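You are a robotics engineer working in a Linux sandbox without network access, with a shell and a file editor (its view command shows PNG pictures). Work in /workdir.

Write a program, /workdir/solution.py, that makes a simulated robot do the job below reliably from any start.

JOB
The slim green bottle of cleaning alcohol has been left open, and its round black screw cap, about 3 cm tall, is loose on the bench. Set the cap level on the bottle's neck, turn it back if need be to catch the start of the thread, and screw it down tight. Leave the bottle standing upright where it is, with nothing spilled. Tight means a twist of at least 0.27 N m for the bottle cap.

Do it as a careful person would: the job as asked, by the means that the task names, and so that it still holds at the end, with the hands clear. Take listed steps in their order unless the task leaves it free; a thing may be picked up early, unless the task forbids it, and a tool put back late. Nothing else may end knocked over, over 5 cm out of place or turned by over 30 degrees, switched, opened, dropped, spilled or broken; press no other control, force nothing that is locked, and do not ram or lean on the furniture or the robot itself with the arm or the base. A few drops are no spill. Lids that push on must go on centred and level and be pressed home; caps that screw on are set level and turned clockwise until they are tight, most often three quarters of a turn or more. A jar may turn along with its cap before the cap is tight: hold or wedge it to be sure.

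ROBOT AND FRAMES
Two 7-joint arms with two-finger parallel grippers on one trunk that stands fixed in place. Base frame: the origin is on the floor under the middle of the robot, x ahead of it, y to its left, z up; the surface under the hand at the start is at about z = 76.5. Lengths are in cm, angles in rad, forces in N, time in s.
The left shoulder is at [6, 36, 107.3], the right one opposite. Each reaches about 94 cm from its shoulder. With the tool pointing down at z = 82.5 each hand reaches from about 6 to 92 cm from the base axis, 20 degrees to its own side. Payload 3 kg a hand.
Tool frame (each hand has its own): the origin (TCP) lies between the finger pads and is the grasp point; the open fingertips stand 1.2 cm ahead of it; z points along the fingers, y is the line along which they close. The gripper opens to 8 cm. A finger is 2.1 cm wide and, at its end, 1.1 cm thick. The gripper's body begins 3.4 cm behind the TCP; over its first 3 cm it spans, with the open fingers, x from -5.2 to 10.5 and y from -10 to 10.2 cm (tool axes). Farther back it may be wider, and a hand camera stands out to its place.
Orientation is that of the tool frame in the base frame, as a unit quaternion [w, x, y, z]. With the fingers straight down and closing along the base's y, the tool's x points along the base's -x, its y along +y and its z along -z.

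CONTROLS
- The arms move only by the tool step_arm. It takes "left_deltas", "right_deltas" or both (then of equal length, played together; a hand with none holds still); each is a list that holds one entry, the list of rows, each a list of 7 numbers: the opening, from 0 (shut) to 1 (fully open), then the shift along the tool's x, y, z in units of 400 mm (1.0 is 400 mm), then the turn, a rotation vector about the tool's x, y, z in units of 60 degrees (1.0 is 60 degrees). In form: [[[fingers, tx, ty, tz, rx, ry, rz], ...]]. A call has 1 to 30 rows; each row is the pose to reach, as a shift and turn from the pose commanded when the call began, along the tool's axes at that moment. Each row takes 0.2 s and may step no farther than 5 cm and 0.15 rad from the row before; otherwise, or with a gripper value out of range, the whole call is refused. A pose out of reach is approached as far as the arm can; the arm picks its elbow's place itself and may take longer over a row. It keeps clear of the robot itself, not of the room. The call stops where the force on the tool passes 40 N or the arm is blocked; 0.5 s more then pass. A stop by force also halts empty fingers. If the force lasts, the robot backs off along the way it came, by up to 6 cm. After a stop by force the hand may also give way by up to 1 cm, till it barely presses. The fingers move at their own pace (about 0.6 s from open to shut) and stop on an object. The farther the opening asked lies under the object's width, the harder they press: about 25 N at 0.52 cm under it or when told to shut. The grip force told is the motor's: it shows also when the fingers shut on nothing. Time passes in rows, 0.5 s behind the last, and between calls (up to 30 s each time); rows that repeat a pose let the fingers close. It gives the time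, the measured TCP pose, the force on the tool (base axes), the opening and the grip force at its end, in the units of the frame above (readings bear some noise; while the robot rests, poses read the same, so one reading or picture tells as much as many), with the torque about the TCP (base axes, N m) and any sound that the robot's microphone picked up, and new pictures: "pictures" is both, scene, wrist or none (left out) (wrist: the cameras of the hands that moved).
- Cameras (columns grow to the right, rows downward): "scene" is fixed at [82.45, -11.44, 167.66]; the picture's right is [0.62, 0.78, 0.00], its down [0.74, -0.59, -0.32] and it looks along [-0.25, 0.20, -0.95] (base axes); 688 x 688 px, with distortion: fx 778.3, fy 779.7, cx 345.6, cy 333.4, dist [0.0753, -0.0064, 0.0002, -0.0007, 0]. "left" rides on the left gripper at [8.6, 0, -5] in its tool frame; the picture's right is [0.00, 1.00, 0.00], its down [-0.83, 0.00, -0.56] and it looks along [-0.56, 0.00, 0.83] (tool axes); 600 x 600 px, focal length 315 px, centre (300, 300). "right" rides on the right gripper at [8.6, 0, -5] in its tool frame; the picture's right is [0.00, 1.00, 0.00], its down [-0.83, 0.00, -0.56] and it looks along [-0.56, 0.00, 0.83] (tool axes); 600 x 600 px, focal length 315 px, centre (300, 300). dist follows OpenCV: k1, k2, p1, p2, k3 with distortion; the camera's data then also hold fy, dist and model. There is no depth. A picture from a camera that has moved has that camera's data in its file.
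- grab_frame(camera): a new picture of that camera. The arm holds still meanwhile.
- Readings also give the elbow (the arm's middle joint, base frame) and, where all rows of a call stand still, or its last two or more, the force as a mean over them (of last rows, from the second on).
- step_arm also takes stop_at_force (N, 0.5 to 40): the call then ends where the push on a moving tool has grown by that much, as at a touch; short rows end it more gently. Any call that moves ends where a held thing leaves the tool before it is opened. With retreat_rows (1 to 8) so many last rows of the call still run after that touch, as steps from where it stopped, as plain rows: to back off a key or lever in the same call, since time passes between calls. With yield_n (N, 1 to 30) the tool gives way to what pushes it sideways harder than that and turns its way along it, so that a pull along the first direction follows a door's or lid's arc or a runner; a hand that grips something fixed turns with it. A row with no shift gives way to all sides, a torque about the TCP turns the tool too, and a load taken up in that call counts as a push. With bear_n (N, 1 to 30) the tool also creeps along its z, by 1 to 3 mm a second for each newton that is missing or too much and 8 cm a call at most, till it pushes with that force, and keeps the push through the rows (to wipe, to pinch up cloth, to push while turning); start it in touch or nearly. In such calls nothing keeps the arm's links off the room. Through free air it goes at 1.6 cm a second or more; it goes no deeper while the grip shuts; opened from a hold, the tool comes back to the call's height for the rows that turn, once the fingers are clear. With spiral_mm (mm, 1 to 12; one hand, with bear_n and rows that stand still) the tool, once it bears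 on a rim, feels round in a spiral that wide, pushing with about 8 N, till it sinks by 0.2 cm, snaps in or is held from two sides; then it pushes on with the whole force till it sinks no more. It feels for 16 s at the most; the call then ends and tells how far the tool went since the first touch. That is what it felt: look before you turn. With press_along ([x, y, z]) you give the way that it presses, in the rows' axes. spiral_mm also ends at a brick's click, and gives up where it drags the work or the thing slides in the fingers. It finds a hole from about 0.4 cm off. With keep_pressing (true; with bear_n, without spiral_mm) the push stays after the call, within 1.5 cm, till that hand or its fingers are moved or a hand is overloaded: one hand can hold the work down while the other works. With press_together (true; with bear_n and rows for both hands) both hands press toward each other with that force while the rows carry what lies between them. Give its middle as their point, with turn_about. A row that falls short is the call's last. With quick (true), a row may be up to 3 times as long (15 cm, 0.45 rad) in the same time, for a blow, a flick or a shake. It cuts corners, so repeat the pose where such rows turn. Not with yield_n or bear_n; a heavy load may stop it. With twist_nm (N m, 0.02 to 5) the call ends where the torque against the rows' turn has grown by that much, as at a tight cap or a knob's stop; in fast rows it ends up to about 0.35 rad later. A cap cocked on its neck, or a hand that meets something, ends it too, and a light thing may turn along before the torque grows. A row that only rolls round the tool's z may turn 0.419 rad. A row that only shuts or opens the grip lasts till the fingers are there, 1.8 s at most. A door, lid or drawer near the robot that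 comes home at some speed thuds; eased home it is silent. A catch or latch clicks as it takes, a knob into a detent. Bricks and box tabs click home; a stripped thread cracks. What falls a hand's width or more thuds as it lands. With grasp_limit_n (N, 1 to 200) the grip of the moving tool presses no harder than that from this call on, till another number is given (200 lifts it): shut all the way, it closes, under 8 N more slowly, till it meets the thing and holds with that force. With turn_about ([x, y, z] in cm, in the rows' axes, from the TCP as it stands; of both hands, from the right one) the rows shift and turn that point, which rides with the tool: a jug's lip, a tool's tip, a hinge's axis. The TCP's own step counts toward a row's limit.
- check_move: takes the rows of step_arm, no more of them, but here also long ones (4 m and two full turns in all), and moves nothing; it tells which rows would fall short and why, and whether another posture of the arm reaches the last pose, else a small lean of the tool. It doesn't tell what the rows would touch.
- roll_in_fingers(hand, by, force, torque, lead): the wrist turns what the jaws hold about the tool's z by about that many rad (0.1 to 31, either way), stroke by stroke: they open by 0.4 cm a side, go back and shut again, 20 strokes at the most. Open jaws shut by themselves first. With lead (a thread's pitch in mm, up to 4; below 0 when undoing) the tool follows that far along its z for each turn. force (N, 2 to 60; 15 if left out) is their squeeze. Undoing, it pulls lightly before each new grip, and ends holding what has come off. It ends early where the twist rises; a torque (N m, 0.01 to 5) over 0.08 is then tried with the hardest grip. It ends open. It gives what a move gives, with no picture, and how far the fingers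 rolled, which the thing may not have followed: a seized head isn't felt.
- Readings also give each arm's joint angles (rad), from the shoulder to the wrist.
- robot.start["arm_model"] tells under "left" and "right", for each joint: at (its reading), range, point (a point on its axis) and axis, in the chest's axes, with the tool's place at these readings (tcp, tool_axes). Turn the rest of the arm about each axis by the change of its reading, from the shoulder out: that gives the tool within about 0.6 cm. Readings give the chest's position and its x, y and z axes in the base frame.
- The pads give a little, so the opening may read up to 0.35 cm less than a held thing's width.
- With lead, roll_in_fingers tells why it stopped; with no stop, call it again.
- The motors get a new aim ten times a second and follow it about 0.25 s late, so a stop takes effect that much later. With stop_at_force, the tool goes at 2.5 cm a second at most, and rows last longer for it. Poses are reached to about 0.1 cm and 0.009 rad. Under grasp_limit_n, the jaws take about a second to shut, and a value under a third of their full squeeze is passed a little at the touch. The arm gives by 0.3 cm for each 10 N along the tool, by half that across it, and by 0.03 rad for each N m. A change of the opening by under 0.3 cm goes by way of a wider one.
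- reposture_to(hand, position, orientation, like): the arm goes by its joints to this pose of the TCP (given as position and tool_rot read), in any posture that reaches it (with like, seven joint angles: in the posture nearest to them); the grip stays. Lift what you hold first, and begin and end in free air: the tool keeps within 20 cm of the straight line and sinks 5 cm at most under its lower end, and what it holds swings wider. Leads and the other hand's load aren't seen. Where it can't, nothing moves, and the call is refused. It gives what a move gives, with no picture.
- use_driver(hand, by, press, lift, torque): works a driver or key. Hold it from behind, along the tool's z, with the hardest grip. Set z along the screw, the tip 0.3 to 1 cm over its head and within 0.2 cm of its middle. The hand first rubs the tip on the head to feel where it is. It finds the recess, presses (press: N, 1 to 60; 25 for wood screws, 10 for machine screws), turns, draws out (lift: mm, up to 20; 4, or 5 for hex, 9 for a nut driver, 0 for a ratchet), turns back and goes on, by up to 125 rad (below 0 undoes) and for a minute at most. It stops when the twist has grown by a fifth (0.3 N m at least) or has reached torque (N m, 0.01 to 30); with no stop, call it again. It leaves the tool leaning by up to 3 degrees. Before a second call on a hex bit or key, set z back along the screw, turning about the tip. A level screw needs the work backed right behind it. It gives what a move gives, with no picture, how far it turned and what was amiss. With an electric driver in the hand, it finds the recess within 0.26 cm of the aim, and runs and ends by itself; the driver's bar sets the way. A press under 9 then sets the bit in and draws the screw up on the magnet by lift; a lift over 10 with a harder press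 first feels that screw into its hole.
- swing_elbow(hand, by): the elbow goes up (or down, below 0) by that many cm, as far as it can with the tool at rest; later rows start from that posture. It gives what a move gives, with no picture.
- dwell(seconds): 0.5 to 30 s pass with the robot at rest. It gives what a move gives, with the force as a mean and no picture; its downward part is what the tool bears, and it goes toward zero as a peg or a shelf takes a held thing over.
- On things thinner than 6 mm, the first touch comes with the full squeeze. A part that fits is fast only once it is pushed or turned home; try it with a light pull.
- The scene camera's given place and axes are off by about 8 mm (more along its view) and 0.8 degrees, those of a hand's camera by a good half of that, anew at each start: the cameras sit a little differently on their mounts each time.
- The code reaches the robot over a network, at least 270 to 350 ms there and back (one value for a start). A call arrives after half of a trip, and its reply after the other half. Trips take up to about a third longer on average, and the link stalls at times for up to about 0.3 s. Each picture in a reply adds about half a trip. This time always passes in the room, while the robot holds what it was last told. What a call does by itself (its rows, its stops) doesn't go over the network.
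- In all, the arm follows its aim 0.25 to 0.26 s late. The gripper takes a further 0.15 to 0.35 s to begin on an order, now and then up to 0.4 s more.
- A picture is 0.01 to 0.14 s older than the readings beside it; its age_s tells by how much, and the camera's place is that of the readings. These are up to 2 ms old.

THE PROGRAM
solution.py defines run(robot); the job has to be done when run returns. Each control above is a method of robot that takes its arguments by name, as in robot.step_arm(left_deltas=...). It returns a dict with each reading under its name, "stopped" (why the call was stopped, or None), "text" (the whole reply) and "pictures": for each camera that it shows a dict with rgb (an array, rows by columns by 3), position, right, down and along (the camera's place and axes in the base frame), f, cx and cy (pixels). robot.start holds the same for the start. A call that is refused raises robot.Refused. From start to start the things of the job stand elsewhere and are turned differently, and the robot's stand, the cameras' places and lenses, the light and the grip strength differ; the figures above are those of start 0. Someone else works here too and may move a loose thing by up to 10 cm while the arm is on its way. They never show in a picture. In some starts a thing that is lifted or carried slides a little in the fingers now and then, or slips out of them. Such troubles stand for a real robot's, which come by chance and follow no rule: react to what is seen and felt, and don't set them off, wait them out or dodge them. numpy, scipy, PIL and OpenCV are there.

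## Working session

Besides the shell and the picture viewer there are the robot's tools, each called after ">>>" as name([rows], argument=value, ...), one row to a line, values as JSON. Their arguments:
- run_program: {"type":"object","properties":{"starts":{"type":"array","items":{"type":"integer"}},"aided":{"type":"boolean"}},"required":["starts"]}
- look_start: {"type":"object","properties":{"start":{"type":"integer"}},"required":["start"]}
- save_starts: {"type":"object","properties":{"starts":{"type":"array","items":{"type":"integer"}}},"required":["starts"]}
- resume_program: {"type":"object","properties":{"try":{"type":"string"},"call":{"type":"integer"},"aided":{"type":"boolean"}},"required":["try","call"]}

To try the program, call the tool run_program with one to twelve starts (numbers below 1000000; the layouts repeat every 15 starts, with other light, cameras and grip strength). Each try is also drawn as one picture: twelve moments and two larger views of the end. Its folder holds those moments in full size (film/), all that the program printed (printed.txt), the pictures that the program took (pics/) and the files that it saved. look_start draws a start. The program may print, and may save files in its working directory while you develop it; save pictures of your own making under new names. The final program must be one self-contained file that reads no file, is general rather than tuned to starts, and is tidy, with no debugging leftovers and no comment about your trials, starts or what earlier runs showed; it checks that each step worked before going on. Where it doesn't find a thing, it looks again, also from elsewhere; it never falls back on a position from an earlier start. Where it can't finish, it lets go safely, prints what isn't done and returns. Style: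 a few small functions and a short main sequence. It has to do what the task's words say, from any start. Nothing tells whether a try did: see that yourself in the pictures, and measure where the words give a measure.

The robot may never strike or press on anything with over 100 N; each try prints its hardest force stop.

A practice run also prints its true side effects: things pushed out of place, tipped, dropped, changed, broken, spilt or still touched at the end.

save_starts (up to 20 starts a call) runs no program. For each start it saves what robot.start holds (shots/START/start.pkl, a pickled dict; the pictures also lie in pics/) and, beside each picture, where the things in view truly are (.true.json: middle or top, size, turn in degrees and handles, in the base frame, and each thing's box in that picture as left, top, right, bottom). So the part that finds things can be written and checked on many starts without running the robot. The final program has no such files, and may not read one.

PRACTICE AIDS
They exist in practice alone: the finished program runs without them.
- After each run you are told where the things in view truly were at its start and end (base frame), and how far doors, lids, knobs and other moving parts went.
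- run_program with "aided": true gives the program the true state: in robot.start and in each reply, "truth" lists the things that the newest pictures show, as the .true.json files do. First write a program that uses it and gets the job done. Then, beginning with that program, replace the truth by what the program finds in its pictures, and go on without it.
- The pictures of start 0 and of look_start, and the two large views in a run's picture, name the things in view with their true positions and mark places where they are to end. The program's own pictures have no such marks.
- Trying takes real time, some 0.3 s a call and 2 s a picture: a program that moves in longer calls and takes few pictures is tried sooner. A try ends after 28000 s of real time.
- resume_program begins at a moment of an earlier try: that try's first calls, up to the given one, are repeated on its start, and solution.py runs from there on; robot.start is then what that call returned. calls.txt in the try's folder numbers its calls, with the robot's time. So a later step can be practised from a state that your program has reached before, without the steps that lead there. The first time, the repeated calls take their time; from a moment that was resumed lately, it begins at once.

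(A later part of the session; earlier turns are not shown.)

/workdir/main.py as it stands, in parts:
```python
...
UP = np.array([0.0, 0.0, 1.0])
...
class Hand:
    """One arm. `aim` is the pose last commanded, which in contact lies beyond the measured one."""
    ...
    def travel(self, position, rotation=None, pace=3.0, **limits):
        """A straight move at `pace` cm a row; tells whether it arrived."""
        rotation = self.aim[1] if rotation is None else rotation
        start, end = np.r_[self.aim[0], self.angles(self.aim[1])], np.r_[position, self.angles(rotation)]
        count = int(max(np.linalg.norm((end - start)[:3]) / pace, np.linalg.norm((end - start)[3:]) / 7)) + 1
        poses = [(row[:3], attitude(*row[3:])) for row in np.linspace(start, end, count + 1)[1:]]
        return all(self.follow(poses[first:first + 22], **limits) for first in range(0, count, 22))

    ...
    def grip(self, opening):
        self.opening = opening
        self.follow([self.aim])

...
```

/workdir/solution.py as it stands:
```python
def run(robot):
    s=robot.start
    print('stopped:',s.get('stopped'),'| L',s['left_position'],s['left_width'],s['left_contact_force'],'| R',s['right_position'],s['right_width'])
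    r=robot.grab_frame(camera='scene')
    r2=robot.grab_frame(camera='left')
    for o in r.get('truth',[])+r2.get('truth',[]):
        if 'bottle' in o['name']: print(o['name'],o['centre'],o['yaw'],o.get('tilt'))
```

```bash
cd /workdir; cat x4.py | head -40; cat main.py > solution.py; cat >> solution.py <<'E'


def run(robot):
    left = Hand(robot, "left"); left.opening = 0
    def show(tag):
        r = robot.grab_frame(camera='left')
        print(tag, left.position, left.width, left.force, left.torque, [(o['name'][:7], o['centre'], o['yaw'], o.get('tilt')) for o in r['truth'] if 'bottle' in o['name']])
    show('start')
    for o in left.width + np.array([-0.2, 0.15, 0.5, 1.8]):
        left.grip(o); show('%.2f' % o)
    left.travel(left.aim[0] - 8 * left.rotation.apply(UP), pace=1.5); show('back')
E
```

```text
def run(robot):
    left=Hand(robot,'left'); left.opening=0
    def T():
        r=robot.grab_frame(camera='left')
        o=[o for o in r['truth'] if o['name']=='alcohol bottle'][0]
        return np.array([*o['centre'][:2],o['yaw'],o.get('tilt') or 0])
    for ws in ((3.9,4.4,5.8),(3.85,4.2,4.55,5.8)):
        out=[]
        for i in range(12):
            left.grip(0); p=T(); s=[]
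            for w in ws:
                left.grip(w)
                if w>4: s.append('%.1f'%(T()-p)[1])
            out.append('/'.join(s))
        print(ws,out)
```

>>> resume_program(try="043_start108", call=135, aided=true)

```text
start 108: the program ran to its end; ended at 269 s after 11 calls; force stops 0; side effects: none; picture: runs/048_start108/film.png
truly, at the start (base frame, cm): alcohol bottle middle [76.8, -1.8, 84.0], turned -109.0 degrees; short stand iron plug middle [53.7, -23.0, 80.1], turned 90.0 degrees; iron strip switch middle [53.6, -17.5, 78.1], turned to -12.0 degrees (shut -12.0, open 12.0); spring stand iron plug middle [53.7, -29.0, 80.1], turned 90.0 degrees; worn green sponge middle [66.8, -11.2, 78.0]; spring stand iron cord middle [67.1, -19.8, 78.0]; bottle cap middle [62.0, 25.0, 76.5], turned -90.0 degrees; short stand iron cord middle [68.1, -21.3, 77.1]; spare led board middle [72.0, -15.1, 79.3], turned -93.0 degrees; pump release button middle [69.6, 18.0, 77.5], slid to -0.0 (shut 0.0, open 0.3); flux brush middle [69.1, -23.9, 77.0], turned -85.0 degrees; teal sponge middle [69.7, -3.6, 78.3]; desoldering pump middle [65.7, 17.5, 76.3], turned -173.0 degrees; bridge rectifier middle [66.2, 31.0, 75.2], turned -98.0 degrees; pump plunger middle [71.3, 18.2, 76.6], slid to 3.8 (shut 0.0, open 4.0); thread seal tape spool middle [66.1, 37.0, 76.3], turned -90.0 degrees
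truly, at the end (base frame, cm): alcohol bottle middle [77.0, -1.8, 84.0], turned -110.0 degrees; teal sponge middle [69.7, -3.6, 78.3]; bottle cap middle [77.0, -1.8, 91.4], turned -31.0 degrees; worn green sponge middle [66.8, -11.2, 78.0]; spare led board middle [72.0, -15.1, 79.3], turned -93.0 degrees; broken plug shell middle [78.5, -9.3, 77.0], turned -40.0 degrees; spare led bulb middle [75.9, -15.3, 78.4], turned -93.0 degrees; empty bulb housing middle [60.0, 7.8, 76.9], turned 71.0 degrees; broken charger shell middle [83.0, 0.2, 77.1], turned -70.0 degrees; memory chip middle [77.1, 10.4, 75.1], turned -80.0 degrees; short stand iron heat wheel middle [82.4, 10.8, 83.3], turned to 162.0 degrees (shut 0.0, open 270.0); spring stand iron cord middle [67.1, -19.7, 78.0]; short stand iron cord middle [68.1, -21.3, 77.1]; spring stand iron heat wheel middle [89.8, 2.6, 87.8], turned to 162.0 degrees (shut 0.0, open 270.0); short stand soldering iron middle [87.7, 10.3, 81.5], turned 175.0 degrees; scrap circuit board middle [88.4, -6.8, 77.2], turned -145.0 degrees
truly, parts that move: iron strip switch turns from -12 (shut) to 12 (open) degrees: -12 at the start, -12 to -12 on the way, -12 at the end; pump release button slides from 0 (shut) to 3 (open) mm: -0 at the start, -0 to -0 on the way, -0 at the end; pump plunger slides from 0 (shut) to 40 (open) mm: 38 at the start, 38 to 38 on the way, 38 at the end; spring stand iron heat wheel turns from 0 (shut) to 270 (open) degrees: 162 at the start, 162 to 162 on the way, 162 at the end; short stand iron heat wheel turns from 0 (shut) to 270 (open) degrees: 162 at the start, 162 to 162 on the way, 162 at the end
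start [77.01 -1.79 86.65] 4.05 [ 0.05 -0.17 -0.1 ] [-0.02  0.05  0.01] [('alcohol', [77.0, -1.8, 84.0], -110.0, 0), ('bottle ', [76.9, -1.8, 91.4], -31.0, 0)]
3.85 [77.02 -1.79 86.65] 4.07 [-0.01 -0.31  0.18] [-0.02  0.01  0.01] [('alcohol', [77.0, -1.8, 84.0], -110.0, 0), ('bottle ', [76.9, -1.8, 91.4], -31.0, 0)]
4.20 [77.02 -1.79 86.65] 4.2 [ 0.03 -0.22  0.1 ] [ 0.    0.   -0.02] [('alcohol', [77.0, -1.8, 84.0], -110.0, 0), ('bottle ', [77.0, -1.8, 91.4], -31.0, 0)]
4.55 [77.02 -1.79 86.65] 4.58 [-0.18  0.35 -0.09] [-0.01 -0.02 -0.01] [('alcohol', [77.0, -1.8, 84.0], -110.0, 0), ('bottle ', [77.0, -1.8, 91.4], -31.0, 0)]
5.85 [77.02 -1.8  86.65] 5.86 [-0.05 -0.39  0.05] [-0.01  0.03  0.01] [('alcohol', [77.0, -1.8, 84.0], -110.0, 0), ('bottle ', [77.0, -1.8, 91.4], -31.0, 0)]
back [69.11 -2.67 86.68] 5.87 [ 0.  -0.4  0.3] [-0.01  0.02 -0.06] [('alcohol', [77.0, -1.8, 84.0], -110.0, 0), ('bottle ', [77.0, -1.8, 91.4], -31.0, 0)]
```

```bash
cd /workdir; cat > solution.py <<'E'
def run(robot):
    s=robot.start
    r=robot.grab_frame(camera='left')
    print(s['left_position'],s['left_width'],[(o['name'][:7], o['centre'], o['yaw'], o.get('tilt')) for o in r['truth'] if 'bottle' in o['name']])
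E
ls runs/043_start108/film; ls runs/043_start108/pics | tail -4
```

```text
00_0s.png
01_17s.png
02_40s.png
03_66s.png
04_86s.png
05_104s.png
06_131s.png
07_156s.png
08_183s.png
09_216s.png
10_254s.png
11_282s.png
095_left.json
095_left.png
173_left.json
173_left.png
```

>>> resume_program(try="043_start108", call=139, aided=true)

```text
start 108: the program ran to its end; ended at 264 s after 1 calls; force stops 0; side effects: iron cord is still touched; picture: runs/049_start108/film.png
truly, at the start (base frame, cm): alcohol bottle middle [76.8, -1.8, 84.0], turned -109.0 degrees; short stand iron plug middle [53.7, -23.0, 80.1], turned 90.0 degrees; iron strip switch middle [53.6, -17.5, 78.1], turned to -12.0 degrees (shut -12.0, open 12.0); spring stand iron plug middle [53.7, -29.0, 80.1], turned 90.0 degrees; worn green sponge middle [66.8, -11.2, 78.0]; spring stand iron cord middle [67.1, -19.8, 78.0]; bottle cap middle [62.0, 25.0, 76.5], turned -90.0 degrees; short stand iron cord middle [68.1, -21.3, 77.1]; spare led board middle [72.0, -15.1, 79.3], turned -93.0 degrees; pump release button middle [69.6, 18.0, 77.5], slid to -0.0 (shut 0.0, open 0.3); flux brush middle [69.1, -23.9, 77.0], turned -85.0 degrees; teal sponge middle [69.7, -3.6, 78.3]; desoldering pump middle [65.7, 17.5, 76.3], turned -173.0 degrees; bridge rectifier middle [66.2, 31.0, 75.2], turned -98.0 degrees; pump plunger middle [71.3, 18.2, 76.6], slid to 3.8 (shut 0.0, open 4.0); thread seal tape spool middle [66.1, 37.0, 76.3], turned -90.0 degrees
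truly, at the end (base frame, cm): alcohol bottle middle [77.0, -1.8, 84.0], turned -110.0 degrees; bottle cap middle [77.0, -1.8, 91.4], turned -31.0 degrees; teal sponge middle [69.7, -3.6, 78.3]; broken charger shell middle [83.0, 0.2, 77.1], turned -70.0 degrees; broken plug shell middle [78.5, -9.3, 77.0], turned -40.0 degrees; spring stand iron heat wheel middle [89.8, 2.6, 87.8], turned to 162.0 degrees (shut 0.0, open 270.0); short stand iron heat wheel middle [82.4, 10.8, 83.3], turned to 162.0 degrees (shut 0.0, open 270.0); short stand soldering iron middle [87.7, 10.3, 81.5], turned 175.0 degrees; spare led bulb middle [75.9, -15.3, 78.4], turned -93.0 degrees; scrap circuit board middle [88.4, -6.8, 77.2], turned -145.0 degrees; spare led board middle [72.0, -15.1, 79.3], turned -93.0 degrees; spring stand soldering iron middle [94.3, 3.9, 84.7], turned -164.0 degrees; worn green sponge middle [66.8, -11.2, 78.0]; memory chip middle [77.1, 10.4, 75.1], turned -80.0 degrees; spare iron tip middle [88.2, 10.9, 76.5], turned -95.0 degrees; spare iron tip middle [89.3, 10.9, 76.5], turned -93.0 degrees
truly, parts that move: iron strip switch turns from -12 (shut) to 12 (open) degrees: -12 at the start, -12 to -12 on the way, -12 at the end; pump release button slides from 0 (shut) to 3 (open) mm: -0 at the start, -0 to -0 on the way, -0 at the end; pump plunger slides from 0 (shut) to 40 (open) mm: 38 at the start, 38 to 38 on the way, 38 at the end; spring stand iron heat wheel turns from 0 (shut) to 270 (open) degrees: 162 at the start, 162 to 162 on the way, 162 at the end; short stand iron heat wheel turns from 0 (shut) to 270 (open) degrees: 162 at the start, 162 to 162 on the way, 162 at the end
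[77.02, -1.8, 86.66] 5.88 [('alcohol', [77.0, -1.8, 84.0], -110.0, 0), ('bottle ', [77.0, -1.8, 91.4], -31.0, 0)]
```

```bash
cd /workdir; cp main.py solution.py; md5sum solution.py; cat runs/038_start8/printed.txt | cut -c1-1200; cat runs/035_start18/printed.txt | cut -c1-800; cat runs/023_start5/printed.txt | cut -c1-800; grep -h "left the\|leaves\|slipped\|no longer" runs/038_start8/log.txt runs/035_start18/log.txt runs/023_start5/log.txt | cut -c1-260
```

```text
41d46af614f5661265bdff8a40f65982  solution.py
Trouble: the left hand was stopped.
Trouble: the left hand was stopped.
The cap is on and tight, with a twist of 0.38 N m.
cap dark [67.  25.  76.4] up | open -0.04 | G [-160.  -35.] | STOP t94.7 [73. 11. 97.] the held thing left th | put -35 | cap new [70.1 20.1 76.3] up | G [ 96. -25.] | STOP t239.8 [67. 25. 80.] the held thing left th | put -25 | cap dark [69.8 25.7 76.1] [0.96 0.27] | open 0.29 | G [-164.   15.] | STOP z77.7 | put -52 | cap dark [66.7 24.9 76.4] up | open 0.00 | G [-160.  -35.] | STOP t398.1 [67. 25. 97.] the held thing left th | put -35 | cap dark [66.2 25.  76.4] up | open -0.02 | G [-160.  -35.] | taps 7 [-0.07 -0.02] | turn 150 | turn 115 maxF 3
Trouble: the right hand was stopped.
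The cap is on and tight, with a twist of 0.39 N m.
cap dark [62.  24.9 76.2] up | open -0.04 | G [-161.  -35.] | STOP t81.5 [ 66. -36. 107.] the held thing left th | put -35 | cap dark [62.9 22.2 76.2] up | open 0.08 | STOP z78.0 | STOP z77.6 | G [-194.  -35.] | taps 15 [ 0.02 -0.  ] | taps 30 [-0.13 -0.07] | turn 150 | turn 115 maxF 10
Trouble: the left hand stopped in row 7 (left hand): the held thing left the tool; the commanded pose is now the measured one.
Trouble: the left hand stopped in row 5 (left hand): the force on the tool changed by as much as was asked; the commanded pose now lies on the row's line, as far along as the tool got.
Trouble: the cap is not to be seen.
Trouble: the cap is not to be seen.
Trouble: the cap is not to be seen.
Trouble: the cap is not to be seen.
Not done: the cap is not screwed on tight.
cal [-0.35  0.45  0.19] [ 0.58 -0.03 -0.09] | B [76.27 -8.02 91.51] 1.43 | B [76.25 -8.   91.46] 1.92 | B [76.27 -8.01 92.17] 0.94 | cal [-0.3  -0.36 -0.02] [-0.31  0.54 -0.19] | cap [62.03 19.99 76.19]  1.60 | open -0.07 med 1.95 | B [76.26 -8.01 91.47] 1.99 | B [76.3  -8.04 91.97] 0.93 | B [76.26 -8.04 91.5 ] 1.45 | B [76.23 -8.02 91.46] 2.01 | B [76.26 -8.04 91.75] 0.93 | cap [74.34 13.35 74.26]  -0.38 | cap [73.79 13.17 74.97] [0.99 0.12] 0.66 | cap [58.8  -0.72 77.93]  -0.14 | cap [59.69  0.1  78.96] [-0.73  0.68] -0.09 | cap [83.99 -4.5  77.75]  -0.21 | cap [83.01 -4.53 77.35] [0.97 0.24] 0.44 | cap [66.16 32.12 75.81]  -0.02 | cap [65.92 31.61 76.81] [0.43 0.9 ] -0.25 | cap [58.73 11.76 75.06]  0.08 | cap [59.17 11.95 76.15] [1.   0.08] 0.24 | cap [69.38 15.09 76.28]  -0.45 | cap [6
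maxF 2 grip 26.3 ['79.2 l [stopped in row 7 (left hand): the held thing left the tool; the commanded pose is now the ', '213.4 l stopped in row 5 (left hand): the force on the tool changed by as much as was asked; the c']
94.7 l [72.69 11.03 96.91] [-181.  -35.   -0.] w0.0 g20.0 F[-0.8 -1.6 -0.9] T[ 0.04 -0.08  0.03] J[ 0.1  0.5  0.3  1.9 -0.9  0.3 -2.1] oF[0.1, -0.9, -0.7] stopped in row 7 (left hand): the held thing left the tool; the commanded pose is now the measured one he
239.8 l [67.12 25.05 80.42] [-160.  -25.   -0.] w0.0 g19.4 F[1.2 0.1 0. ] T[0.01 0.   0.01] J[ 0.1  0.6  0.   2.1 -1.2  0.2 -1.6] oF[-0.6, -0.2, -1.2] stopped in row 1 (left hand): the held thing left the tool; the commanded pose is now the measured one 
398.1 l [66.74 24.69 97.07] [-160.  -35.    0.] w0.01 g18.7 F[ 0.2 -1.   0.1] T[ 0.03 -0.01  0.04] J[ 0.   0.2  0.1  2.2 -1.1  0.3 -1.7] oF[-0.1, -0.9, -0.2] stopped in row 1 (left hand): the held thing left the tool; the commanded pose is now the measured one
81.5 r [ 66.02 -35.68 107.11] [-0. -0. -0.] w7.99 g0.1 F[-0.2  0.4 -0.2] T[-0.04 -0.02 -0.01] J[-0.2  0.2  0.2  1.9 -0.   1.1  0. ] oF[-0.9, 0.1, 0.0] stopped in row 1 (left hand): the held thing left the tool; the commanded pose is now the measured one 
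79.2 l [67.28  6.67 96.83] [-195.  -35.    0.] w0.01 g20.1 F[ 0.  -0.4 -0.2] T[ 0.03 -0.06  0.05] J[ 0.3  0.4  0.1  2.1 -0.8  0.2 -2.3] oF[0.1, 0.5, -1.5] stopped in row 7 (left hand): the held thing left the tool; the commanded pose is now the measured one he
```

>>> run_program(starts=[109,110,111,112,113,114,115], aided=false)

```text
start 109: the program ran to its end; ended at 276 s after 139 calls; force stops 0; side effects: none; picture: runs/050_start109/film.png
truly, at the start (base frame, cm): alcohol bottle middle [71.3, -12.7, 84.0], turned -72.0 degrees; short stand iron plug middle [48.7, -33.0, 80.1], turned 90.0 degrees; spring stand iron plug middle [48.7, -39.0, 80.1], turned 90.0 degrees; iron strip switch middle [48.6, -27.5, 78.1], turned to -12.0 degrees (shut -12.0, open 12.0); spring stand iron cord middle [62.1, -29.8, 78.0]; worn green sponge middle [61.8, -21.2, 78.0]; short stand iron cord middle [63.1, -31.3, 77.1]; spare led board middle [67.0, -25.1, 79.3], turned -93.0 degrees; flux brush middle [64.1, -33.9, 77.0], turned -85.0 degrees; spare bulb diffuser middle [69.5, -33.0, 78.3], turned -90.0 degrees; spare led bulb middle [70.9, -25.3, 78.4], turned -93.0 degrees; teal sponge middle [64.7, -13.6, 78.3]; bottle cap middle [57.0, 15.0, 76.5], turned -90.0 degrees; thread seal tape spool middle [61.1, 27.0, 76.3], turned -90.0 degrees; tweezer leaf middle [48.1, 20.9, 75.4], turned to -0.0 degrees (shut 0.0, open 4.0); tweezers middle [47.9, 22.2, 75.5], turned 76.0 degrees
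truly, at the end (base frame, cm): alcohol bottle middle [71.5, -13.0, 84.0], turned -77.0 degrees; bottle cap middle [71.5, -13.0, 91.4], turned -36.0 degrees; spare bulb diffuser middle [69.5, -33.0, 78.3], turned -90.0 degrees; plastic tub middle [82.8, -29.5, 84.0], turned -90.0 degrees; spring stand iron cord middle [62.1, -29.8, 78.0]; spare led board middle [67.0, -25.1, 79.3], turned -93.0 degrees; flux brush middle [64.1, -33.9, 77.0], turned -85.0 degrees; faulty led bulb middle [62.5, 40.2, 76.9], turned -104.0 degrees; faulty led board middle [58.7, 41.2, 77.8], turned -104.0 degrees; short stand iron cord middle [63.1, -31.3, 77.1]; spare led bulb middle [70.9, -25.3, 78.4], turned -93.0 degrees; socket board switch middle [97.2, -36.4, 101.1], turned to 12.0 degrees (shut -12.0, open 12.0); spring stand iron plug middle [48.7, -39.0, 80.1], turned 90.0 degrees; short stand iron plug middle [48.7, -33.0, 80.1], turned 90.0 degrees; amber screwdriver middle [61.4, 34.3, 75.7], turned -151.0 degrees; precision screwdriver middle [73.0, 33.5, 75.7], turned -103.0 degrees
truly, parts that move: iron strip switch turns from -12 (shut) to 12 (open) degrees: -12 at the start, -12 to -12 on the way, -12 at the end; tweezer leaf turns from 0 (shut) to 4 (open) degrees: -0 at the start, -0 to -0 on the way, -0 at the end; dc supply voltage knob turns from 0 (shut) to 270 (open) degrees: 20 at the start, 20 to 20 on the way, 20 at the end; spring stand iron heat wheel turns from 0 (shut) to 270 (open) degrees: 162 at the start, 162 to 162 on the way, 162 at the end; short stand iron heat wheel turns from 0 (shut) to 270 (open) degrees: 162 at the start, 162 to 162 on the way, 162 at the end; multimeter dial turns from 0 (shut) to 345 (open) degrees: 345 at the start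, 345 to 345 on the way, 345 at the end; pump release button slides from 0 (shut) to 3 (open) mm: -0 at the start, -0 to -0 on the way, -0 at the end; pump plunger slides from 0 (shut) to 40 (open) mm: 38 at the start, 38 to 38 on the way, 38 at the end
The cap is on and tight, with a twist of 0.42 N m.

start 110: the program ran to its end; ended at 442 s after 220 calls; force stops 0; side effects: none; picture: runs/050_start110/film.png
truly, at the start (base frame, cm): alcohol bottle middle [76.2, -8.1, 84.0], turned 98.0 degrees; short stand iron plug middle [53.7, -28.0, 80.1], turned 90.0 degrees; spring stand iron plug middle [53.7, -34.0, 80.1], turned 90.0 degrees; iron strip switch middle [53.6, -22.5, 78.1], turned to -12.0 degrees (shut -12.0, open 12.0); spring stand iron cord middle [67.1, -24.8, 78.0]; short stand iron cord middle [68.1, -26.3, 77.1]; flux brush middle [69.1, -28.9, 77.0], turned -85.0 degrees; red test probe middle [59.4, 34.6, 75.5], turned 97.0 degrees; thread seal tape spool middle [66.1, 32.0, 76.3], turned -90.0 degrees; spare led board middle [72.0, -20.1, 79.3], turned -93.0 degrees; worn green sponge middle [66.8, -16.2, 78.0]; red probe lead middle [55.5, 36.2, 75.3]; amber screwdriver middle [66.4, 39.3, 75.7], turned -151.0 degrees; spare bulb diffuser middle [74.5, -28.0, 78.3], turned -90.0 degrees; tweezer leaf middle [53.1, 25.9, 75.4], turned to -0.0 degrees (shut 0.0, open 4.0); tweezers middle [52.9, 27.2, 75.5], turned 76.0 degrees
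truly, at the end (base frame, cm): alcohol bottle middle [76.4, -8.7, 84.0], turned 98.0 degrees; spring stand iron plug middle [53.7, -34.0, 80.1], turned 90.0 degrees; short stand iron plug middle [53.7, -28.0, 80.1], turned 90.0 degrees; spare bulb diffuser middle [74.5, -28.0, 78.3], turned -90.0 degrees; thread seal tape spool middle [66.1, 32.0, 76.3], turned -90.0 degrees; faulty led board middle [63.7, 46.2, 77.8], turned -104.0 degrees; flux brush middle [69.1, -28.9, 77.0], turned -85.0 degrees; spring stand iron cord middle [67.1, -24.8, 78.0]; amber screwdriver middle [66.4, 39.3, 75.7], turned -151.0 degrees; faulty led bulb middle [67.5, 45.2, 76.9], turned -104.0 degrees; short stand iron cord middle [68.1, -26.3, 77.1]; red test probe middle [59.4, 34.6, 75.5], turned 97.0 degrees; spare led board middle [72.0, -20.1, 79.3], turned -93.0 degrees; bottle cap middle [76.4, -8.7, 91.4], turned -55.0 degrees; bridge rectifier middle [66.2, 26.0, 75.2], turned -98.0 degrees; red probe lead middle [55.5, 36.2, 75.3]
truly, parts that move: iron strip switch turns from -12 (shut) to 12 (open) degrees: -12 at the start, -12 to -12 on the way, -12 at the end; tweezer leaf turns from 0 (shut) to 4 (open) degrees: -0 at the start, -0 to -0 on the way, -0 at the end; spring stand iron heat wheel turns from 0 (shut) to 270 (open) degrees: 162 at the start, 162 to 162 on the way, 162 at the end; short stand iron heat wheel turns from 0 (shut) to 270 (open) degrees: 162 at the start, 162 to 162 on the way, 162 at the end; pump release button slides from 0 (shut) to 3 (open) mm: -0 at the start, -0 to -0 on the way, -0 at the end; pump plunger slides from 0 (shut) to 40 (open) mm: 38 at the start, 38 to 38 on the way, 38 at the end; multimeter dial turns from 0 (shut) to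 345 (open) degrees: 345 at the start, 345 to 345 on the way, 345 at the end; multimeter power button slides from 0 (shut) to 2 (open) mm: -0 at the start, -0 to -0 on the way, -0 at the end
Trouble: the left hand was stopped.
The cap is on and tight, with a twist of 0.39 N m.

start 111: the program ran to its end; ended at 254 s after 136 calls; force stops 0; side effects: none; picture: runs/050_start111/film.png
truly, at the start (base frame, cm): alcohol bottle middle [76.3, -6.8, 84.0], turned -74.0 degrees; short stand iron plug middle [53.7, -28.0, 80.1], turned 90.0 degrees; iron strip switch middle [53.6, -22.5, 78.1], turned to -12.0 degrees (shut -12.0, open 12.0); spring stand iron plug middle [53.7, -34.0, 80.1], turned 90.0 degrees; worn green sponge middle [66.8, -16.2, 78.0]; spring stand iron cord middle [67.1, -24.8, 78.0]; spare led board middle [72.0, -20.1, 79.3], turned -93.0 degrees; teal sponge middle [69.7, -8.6, 78.3]; short stand iron cord middle [68.1, -26.3, 77.1]; flux brush middle [69.1, -28.9, 77.0], turned -85.0 degrees; spare led bulb middle [75.9, -20.3, 78.4], turned -93.0 degrees; bottle cap middle [62.0, 20.0, 76.5], turned -90.0 degrees; spare bulb diffuser middle [74.5, -28.0, 78.3], turned -90.0 degrees; tweezer leaf middle [53.2, 25.9, 75.4], turned to -0.0 degrees (shut 0.0, open 4.0); tweezers middle [52.9, 27.2, 75.5], turned 76.0 degrees; empty bulb housing middle [60.0, 2.8, 76.9], turned 71.0 degrees
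truly, at the end (base frame, cm): alcohol bottle middle [76.3, -6.7, 84.0], turned -74.0 degrees; spring stand iron plug middle [53.7, -34.0, 80.1], turned 90.0 degrees; short stand iron plug middle [53.7, -28.0, 80.1], turned 90.0 degrees; spare bulb diffuser middle [74.5, -28.0, 78.3], turned -90.0 degrees; spring stand iron cord middle [67.2, -24.8, 78.0]; flux brush middle [69.1, -28.9, 77.0], turned -85.0 degrees; thread seal tape spool middle [66.1, 32.0, 76.3], turned -90.0 degrees; short stand iron cord middle [68.1, -26.3, 77.1]; amber screwdriver middle [66.4, 39.3, 75.7], turned -151.0 degrees; faulty led bulb middle [67.5, 45.2, 76.9], turned -104.0 degrees; red test probe middle [59.4, 34.6, 75.5], turned 97.0 degrees; flux tub middle [93.0, 45.0, 91.1], turned -90.0 degrees; spare led board middle [72.0, -20.1, 79.3], turned -93.0 degrees; bridge rectifier middle [66.2, 26.0, 75.2], turned -98.0 degrees; red probe lead middle [55.5, 36.2, 75.3]; spare led bulb middle [75.9, -20.3, 78.4], turned -93.0 degrees
truly, parts that move: iron strip switch turns from -12 (shut) to 12 (open) degrees: -12 at the start, -12 to -12 on the way, -12 at the end; tweezer leaf turns from 0 (shut) to 4 (open) degrees: -0 at the start, -0 to -0 on the way, -0 at the end; spring stand iron heat wheel turns from 0 (shut) to 270 (open) degrees: 162 at the start, 162 to 162 on the way, 162 at the end; short stand iron heat wheel turns from 0 (shut) to 270 (open) degrees: 162 at the start, 162 to 162 on the way, 162 at the end; pump release button slides from 0 (shut) to 3 (open) mm: -0 at the start, -0 to -0 on the way, -0 at the end; pump plunger slides from 0 (shut) to 40 (open) mm: 38 at the start, 38 to 38 on the way, 38 at the end; multimeter dial turns from 0 (shut) to 345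 (open) degrees: 345 at the start, 345 to 345 on the way, 345 at the end; multimeter power button slides from 0 (shut) to 2 (open) mm: -0 at the start, -0 to -0 on the way, -0 at the end
The cap is on and tight, with a twist of 0.41 N m.

start 112: the program ran to its end; ended at 246 s after 135 calls; force stops 0; side effects: none; picture: runs/050_start112/film.png
truly, at the start (base frame, cm): alcohol bottle middle [71.3, -1.9, 84.0], turned -122.0 degrees; bottle cap middle [57.0, 25.0, 76.5], turned -90.0 degrees; thread seal tape spool middle [61.1, 37.0, 76.3], turned -90.0 degrees; pump release button middle [64.6, 17.9, 77.5], slid to -0.0 (shut 0.0, open 0.3); bridge rectifier middle [61.2, 31.0, 75.2], turned -98.0 degrees; socket board switch middle [97.2, -26.5, 101.1], turned to 12.0 degrees (shut -12.0, open 12.0); desoldering pump middle [60.7, 17.5, 76.3], turned -173.0 degrees; multimeter dial middle [77.4, 24.6, 79.8], turned to 345.0 degrees (shut 0.0, open 345.0); pump plunger middle [66.3, 18.1, 76.6], slid to 3.8 (shut 0.0, open 4.0); red test probe middle [54.4, 39.6, 75.5], turned 97.0 degrees; tweezer leaf middle [48.2, 30.9, 75.4], turned to -0.0 degrees (shut 0.0, open 4.0); tweezers middle [47.9, 32.2, 75.5], turned 76.0 degrees; spare bulb diffuser middle [69.5, -23.0, 78.3], turned -90.0 degrees; spare led board middle [67.0, -15.1, 79.3], turned -93.0 degrees; spring stand iron cord middle [62.1, -19.8, 78.0]; short stand iron plug middle [48.7, -23.0, 80.1], turned 90.0 degrees
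truly, at the end (base frame, cm): alcohol bottle middle [71.3, -1.9, 84.0], turned -122.0 degrees; thread seal tape spool middle [61.1, 37.0, 76.3], turned -90.0 degrees; multimeter dial middle [77.4, 24.6, 79.8], turned to 345.0 degrees (shut 0.0, open 345.0); yellow screwdriver middle [88.7, 38.0, 82.2], turned 1.0 degrees; orange screwdriver middle [89.0, 34.0, 82.4], turned 12.0 degrees; spare bulb diffuser middle [69.5, -23.0, 78.3], turned -90.0 degrees; multimeter power button middle [80.8, 27.3, 80.2], slid to -0.0 (shut 0.0, open 0.2); spring stand iron plug middle [48.7, -29.0, 80.1], turned 90.0 degrees; bridge rectifier middle [61.2, 31.0, 75.2], turned -98.0 degrees; flux brush middle [64.1, -23.9, 77.0], turned -85.0 degrees; amber screwdriver middle [61.4, 44.3, 75.7], turned -151.0 degrees; socket board switch middle [97.2, -26.5, 101.1], turned to 12.0 degrees (shut -12.0, open 12.0); precision screwdriver middle [73.0, 43.5, 75.7], turned -103.0 degrees; faulty led bulb middle [62.5, 50.2, 76.9], turned -104.0 degrees; spring stand iron cord middle [62.1, -19.8, 78.0]; short stand iron cord middle [63.1, -21.3, 77.1]
truly, parts that move: pump release button slides from 0 (shut) to 3 (open) mm: -0 at the start, -0 to -0 on the way, -0 at the end; socket board switch turns from -12 (shut) to 12 (open) degrees: 12 at the start, 12 to 12 on the way, 12 at the end; multimeter dial turns from 0 (shut) to 345 (open) degrees: 345 at the start, 345 to 345 on the way, 345 at the end; pump plunger slides from 0 (shut) to 40 (open) mm: 38 at the start, 38 to 38 on the way, 38 at the end; tweezer leaf turns from 0 (shut) to 4 (open) degrees: -0 at the start, -0 to -0 on the way, -0 at the end; multimeter power button slides from 0 (shut) to 2 (open) mm: -0 at the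 start, -0 to -0 on the way, -0 at the end; dc supply voltage knob turns from 0 (shut) to 270 (open) degrees: 20 at the start, 20 to 20 on the way, 20 at the end; spring stand iron heat wheel turns from 0 (shut) to 270 (open) degrees: 162 at the start, 162 to 162 on the way, 162 at the end
The cap is on and tight, with a twist of 0.38 N m.

start 113: the program ran to its end; ended at 270 s after 142 calls; force stops 0; side effects: none; picture: runs/050_start113/film.png
truly, at the start (base frame, cm): alcohol bottle middle [81.8, -2.7, 84.0], turned -164.0 degrees; short stand iron plug middle [58.7, -23.0, 80.1], turned 90.0 degrees; iron strip switch middle [58.6, -17.5, 78.1], turned to -12.0 degrees (shut -12.0, open 12.0); spring stand iron plug middle [58.7, -29.0, 80.1], turned 90.0 degrees; worn green sponge middle [71.8, -11.2, 78.0]; spring stand iron cord middle [72.1, -19.8, 78.0]; short stand iron cord middle [73.1, -21.3, 77.1]; spare led board middle [77.0, -15.1, 79.3], turned -93.0 degrees; flux brush middle [74.1, -23.9, 77.0], turned -85.0 degrees; teal sponge middle [74.7, -3.6, 78.3]; spare bulb diffuser middle [79.5, -23.0, 78.3], turned -90.0 degrees; spare led bulb middle [80.9, -15.3, 78.4], turned -93.0 degrees; empty bulb housing middle [65.0, 7.8, 76.9], turned 71.0 degrees; tweezers middle [57.9, 32.2, 75.5], turned 76.0 degrees; broken plug shell middle [83.5, -9.3, 77.0], turned -40.0 degrees; tweezer leaf middle [58.2, 30.9, 75.4], turned to -0.0 degrees (shut 0.0, open 4.0)
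truly, at the end (base frame, cm): alcohol bottle middle [81.7, -2.7, 84.0], turned -165.0 degrees; spring stand iron plug middle [58.7, -29.0, 80.1], turned 90.0 degrees; short stand iron plug middle [58.7, -23.0, 80.1], turned 90.0 degrees; thread seal tape spool middle [71.1, 37.0, 76.3], turned -90.0 degrees; red test probe middle [64.4, 39.6, 75.5], turned 97.0 degrees; amber screwdriver middle [71.4, 44.3, 75.7], turned -151.0 degrees; red probe lead middle [60.5, 41.2, 75.3]; bridge rectifier middle [71.2, 31.0, 75.2], turned -98.0 degrees; tweezer leaf middle [58.2, 30.9, 75.4], turned to -0.0 degrees (shut 0.0, open 4.0); faulty led board middle [68.7, 51.2, 77.8], turned -104.0 degrees; tweezers middle [57.9, 32.2, 75.5], turned 76.0 degrees; driver chip middle [58.3, 43.0, 75.1], turned -50.0 degrees; flux brush middle [74.1, -23.9, 77.0], turned -85.0 degrees; faulty led bulb middle [72.5, 50.2, 76.9], turned -104.0 degrees; spring stand iron cord middle [72.1, -19.8, 78.0]; short stand iron cord middle [73.1, -21.3, 77.1]
truly, parts that move: iron strip switch turns from -12 (shut) to 12 (open) degrees: -12 at the start, -12 to -12 on the way, -12 at the end; tweezer leaf turns from 0 (shut) to 4 (open) degrees: -0 at the start, -0 to -0 on the way, -0 at the end; spring stand iron heat wheel turns from 0 (shut) to 270 (open) degrees: 162 at the start, 162 to 162 on the way, 162 at the end; pump release button slides from 0 (shut) to 3 (open) mm: -0 at the start, -0 to -0 on the way, -0 at the end; pump plunger slides from 0 (shut) to 40 (open) mm: 38 at the start, 38 to 38 on the way, 38 at the end; short stand iron heat wheel turns from 0 (shut) to 270 (open) degrees: 162 at the start, 162 to 162 on the way, 162 at the end; multimeter dial turns from 0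 (shut) to 345 (open) degrees: 345 at the start, 345 to 345 on the way, 345 at the end
The cap is on and tight, with a twist of 0.38 N m.

start 114: the program ran to its end; ended at 258 s after 138 calls; force stops 0; side effects: none; picture: runs/050_start114/film.png
truly, at the start (base frame, cm): alcohol bottle middle [81.6, -9.2, 84.0], turned -90.0 degrees; tweezers middle [57.9, 27.2, 75.5], turned 76.0 degrees; tweezer leaf middle [58.2, 25.9, 75.4], turned to -0.0 degrees (shut 0.0, open 4.0); short stand iron plug middle [58.7, -28.0, 80.1], turned 90.0 degrees; spring stand iron plug middle [58.7, -34.0, 80.1], turned 90.0 degrees; driver chip middle [58.3, 38.0, 75.1], turned -50.0 degrees; red probe lead middle [60.5, 36.2, 75.3]; iron strip switch middle [58.6, -22.5, 78.1], turned to -12.0 degrees (shut -12.0, open 12.0); bottle cap middle [67.0, 20.0, 76.5], turned -90.0 degrees; red test probe middle [64.4, 34.6, 75.5], turned 97.0 degrees; thread seal tape spool middle [71.1, 32.0, 76.3], turned -90.0 degrees; desoldering pump middle [70.7, 12.5, 76.3], turned -173.0 degrees; bridge rectifier middle [71.2, 26.0, 75.2], turned -98.0 degrees; amber screwdriver middle [71.4, 39.3, 75.7], turned -151.0 degrees; spring stand iron cord middle [72.1, -24.8, 78.0]; empty bulb housing middle [65.0, 2.8, 76.9], turned 71.0 degrees
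truly, at the end (base frame, cm): alcohol bottle middle [81.5, -9.2, 84.0], turned -91.0 degrees; spring stand iron plug middle [58.7, -34.0, 80.1], turned 90.0 degrees; short stand iron plug middle [58.7, -28.0, 80.1], turned 90.0 degrees; faulty led board middle [68.7, 46.2, 77.8], turned -104.0 degrees; thread seal tape spool middle [71.1, 32.0, 76.3], turned -90.0 degrees; amber screwdriver middle [71.4, 39.3, 75.7], turned -151.0 degrees; spring stand iron cord middle [72.1, -24.8, 78.0]; red test probe middle [64.4, 34.6, 75.5], turned 97.0 degrees; flux brush middle [74.1, -28.9, 77.0], turned -85.0 degrees; faulty led bulb middle [72.5, 45.2, 76.9], turned -104.0 degrees; short stand iron cord middle [73.1, -26.3, 77.1]; red probe lead middle [60.5, 36.2, 75.3]; spare bulb diffuser middle [79.5, -28.0, 78.3], turned -90.0 degrees; iron strip switch middle [58.6, -22.5, 78.1], turned to -12.0 degrees (shut -12.0, open 12.0); driver chip middle [58.3, 38.0, 75.1], turned -50.0 degrees; black probe lead middle [64.7, 46.9, 75.4]
truly, parts that move: tweezer leaf turns from 0 (shut) to 4 (open) degrees: -0 at the start, -0 to -0 on the way, -0 at the end; iron strip switch turns from -12 (shut) to 12 (open) degrees: -12 at the start, -12 to -12 on the way, -12 at the end; spring stand iron heat wheel turns from 0 (shut) to 270 (open) degrees: 162 at the start, 162 to 162 on the way, 162 at the end; short stand iron heat wheel turns from 0 (shut) to 270 (open) degrees: 162 at the start, 162 to 162 on the way, 162 at the end; pump release button slides from 0 (shut) to 3 (open) mm: -0 at the start, -0 to -0 on the way, -0 at the end; pump plunger slides from 0 (shut) to 40 (open) mm: 38 at the start, 38 to 38 on the way, 38 at the end; multimeter dial turns from 0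 (shut) to 345 (open) degrees: 345 at the start, 345 to 345 on the way, 345 at the end
The cap is on and tight, with a twist of 0.40 N m.

start 115: the program ran to its end; ended at 951 s after 415 calls; force stops 0; side effects: none; picture: runs/050_start115/film.png
truly, at the start (base frame, cm): alcohol bottle middle [76.2, -6.4, 84.0], turned 71.0 degrees; short stand iron plug middle [53.7, -28.0, 80.1], turned 90.0 degrees; spring stand iron plug middle [53.7, -34.0, 80.1], turned 90.0 degrees; spring stand iron cord middle [67.1, -24.8, 78.0]; iron strip switch middle [53.6, -22.5, 78.1], turned to -12.0 degrees (shut -12.0, open 12.0); spare led board middle [72.0, -20.1, 79.3], turned -93.0 degrees; bottle cap middle [62.0, 20.0, 76.5], turned -90.0 degrees; worn green sponge middle [66.8, -16.2, 78.0]; tweezer leaf middle [53.2, 25.9, 75.4], turned to -0.0 degrees (shut 0.0, open 4.0); tweezers middle [52.9, 27.2, 75.5], turned 76.0 degrees; short stand iron cord middle [68.1, -26.3, 77.1]; flux brush middle [69.1, -28.9, 77.0], turned -85.0 degrees; spare led bulb middle [75.9, -20.3, 78.4], turned -93.0 degrees; spare bulb diffuser middle [74.5, -28.0, 78.3], turned -90.0 degrees; teal sponge middle [69.7, -8.6, 78.3]; red test probe middle [59.4, 34.6, 75.5], turned 97.0 degrees
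truly, at the end (base frame, cm): alcohol bottle middle [76.3, -6.4, 84.0], turned 70.0 degrees; spring stand iron plug middle [53.7, -34.0, 80.1], turned 90.0 degrees; short stand iron plug middle [53.7, -28.0, 80.1], turned 90.0 degrees; thread seal tape spool middle [66.1, 32.0, 76.3], turned -90.0 degrees; spare bulb diffuser middle [74.5, -28.0, 78.3], turned -90.0 degrees; flux brush middle [69.1, -28.9, 77.0], turned -85.0 degrees; spring stand iron cord middle [67.1, -24.7, 78.0]; amber screwdriver middle [66.4, 39.3, 75.7], turned -151.0 degrees; faulty led bulb middle [67.5, 45.2, 76.9], turned -104.0 degrees; short stand iron cord middle [68.1, -26.3, 77.1]; red test probe middle [59.4, 34.6, 75.5], turned 97.0 degrees; spare led board middle [72.0, -20.1, 79.3], turned -93.0 degrees; bridge rectifier middle [66.2, 26.0, 75.2], turned -98.0 degrees; red probe lead middle [55.5, 36.2, 75.3]; precision screwdriver middle [78.0, 38.5, 75.7], turned -103.0 degrees; black probe lead middle [59.7, 46.9, 75.4]
truly, parts that move: iron strip switch turns from -12 (shut) to 12 (open) degrees: -12 at the start, -12 to -12 on the way, -12 at the end; tweezer leaf turns from 0 (shut) to 4 (open) degrees: -0 at the start, -0 to -0 on the way, -0 at the end; spring stand iron heat wheel turns from 0 (shut) to 270 (open) degrees: 162 at the start, 162 to 162 on the way, 162 at the end; short stand iron heat wheel turns from 0 (shut) to 270 (open) degrees: 162 at the start, 162 to 162 on the way, 162 at the end; pump release button slides from 0 (shut) to 3 (open) mm: -0 at the start, -0 to -0 on the way, -0 at the end; pump plunger slides from 0 (shut) to 40 (open) mm: 38 at the start, 38 to 38 on the way, 38 at the end; multimeter dial turns from 0 (shut) to 345 (open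) degrees: 345 at the start, 345 to 345 on the way, 345 at the end; multimeter power button slides from 0 (shut) to 2 (open) mm: -0 at the start, -0 to -0 on the way, -0 at the end
Trouble: the left hand was stopped.
Trouble: the left hand was stopped.
The cap is on and tight, with a twist of 0.38 N m.
```

```bash
cd /workdir; cat > endmont.py <<'E'
import glob, cv2, numpy as np
tiles=[]
for d in sorted(glob.glob('runs/043_start*')+glob.glob('runs/050_start*'), key=lambda s:s[-3:]):
    f=sorted(glob.glob(d+'/pics/*_left.png'))[-1]
    im=cv2.imread(f)[0:480,180:420].copy()
    cv2.putText(im,d[-3:],(4,22),0,0.8,(0,255,255),2); tiles.append(im)
tiles+= [tiles[0]*0]*(15-len(tiles))
m=np.vstack([np.hstack(tiles[i:i+5]) for i in (0,5,10)])
cv2.imwrite('v/ends.png',m); print(m.shape)
E
python endmont.py; for s in 110 115; do echo $s; grep -n reposture runs/050_start$s/calls.txt | tr '\n' ';'; echo; sed -n 36,52p runs/050_start$s/calls.txt | tr '\n' ';'; echo; done
```

```text
(1440, 1200, 3)
110
50:50 106.7 s reposture_to;53:53 112.8 s reposture_to;56:56 115.8 s reposture_to;103:103 235.7 s reposture_to;
36 78.6 s grab_frame;37 80.2 s step_arm;38 84.4 s step_arm;39 85.8 s step_arm;40 87.7 s step_arm;41 89.9 s step_arm;42 92.0 s step_arm;43 93.0 s step_arm;44 94.5 s step_arm;45 95.9 s step_arm;46 97.3 s step_arm;47 98.5 s step_arm;48 103.6 s step_arm;49 105.6 s step_arm;50 106.7 s reposture_to;51 108.2 s step_arm;52 111.2 s step_arm;
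115
50:50 108.6 s reposture_to;53:53 115.1 s reposture_to;56:56 118.3 s reposture_to;100:100 232.5 s reposture_to;134:134 329.1 s reposture_to;166:166 400.0 s reposture_to;169:169 406.4 s reposture_to;172:172 409.6 s reposture_to;216:216 538.0 s reposture_to;248:248 623.9 s reposture_to;280:280 708.9 s reposture_to;
36 81.3 s grab_frame;37 83.0 s step_arm;38 87.2 s step_arm;39 88.6 s step_arm;40 91.0 s step_arm;41 93.3 s step_arm;42 94.3 s step_arm;43 95.3 s step_arm;44 96.4 s step_arm;45 97.9 s step_arm;46 99.7 s step_arm;47 100.7 s step_arm;48 106.0 s step_arm;49 107.5 s step_arm;50 108.6 s reposture_to;51 110.3 s step_arm;52 113.4 s step_arm;
```

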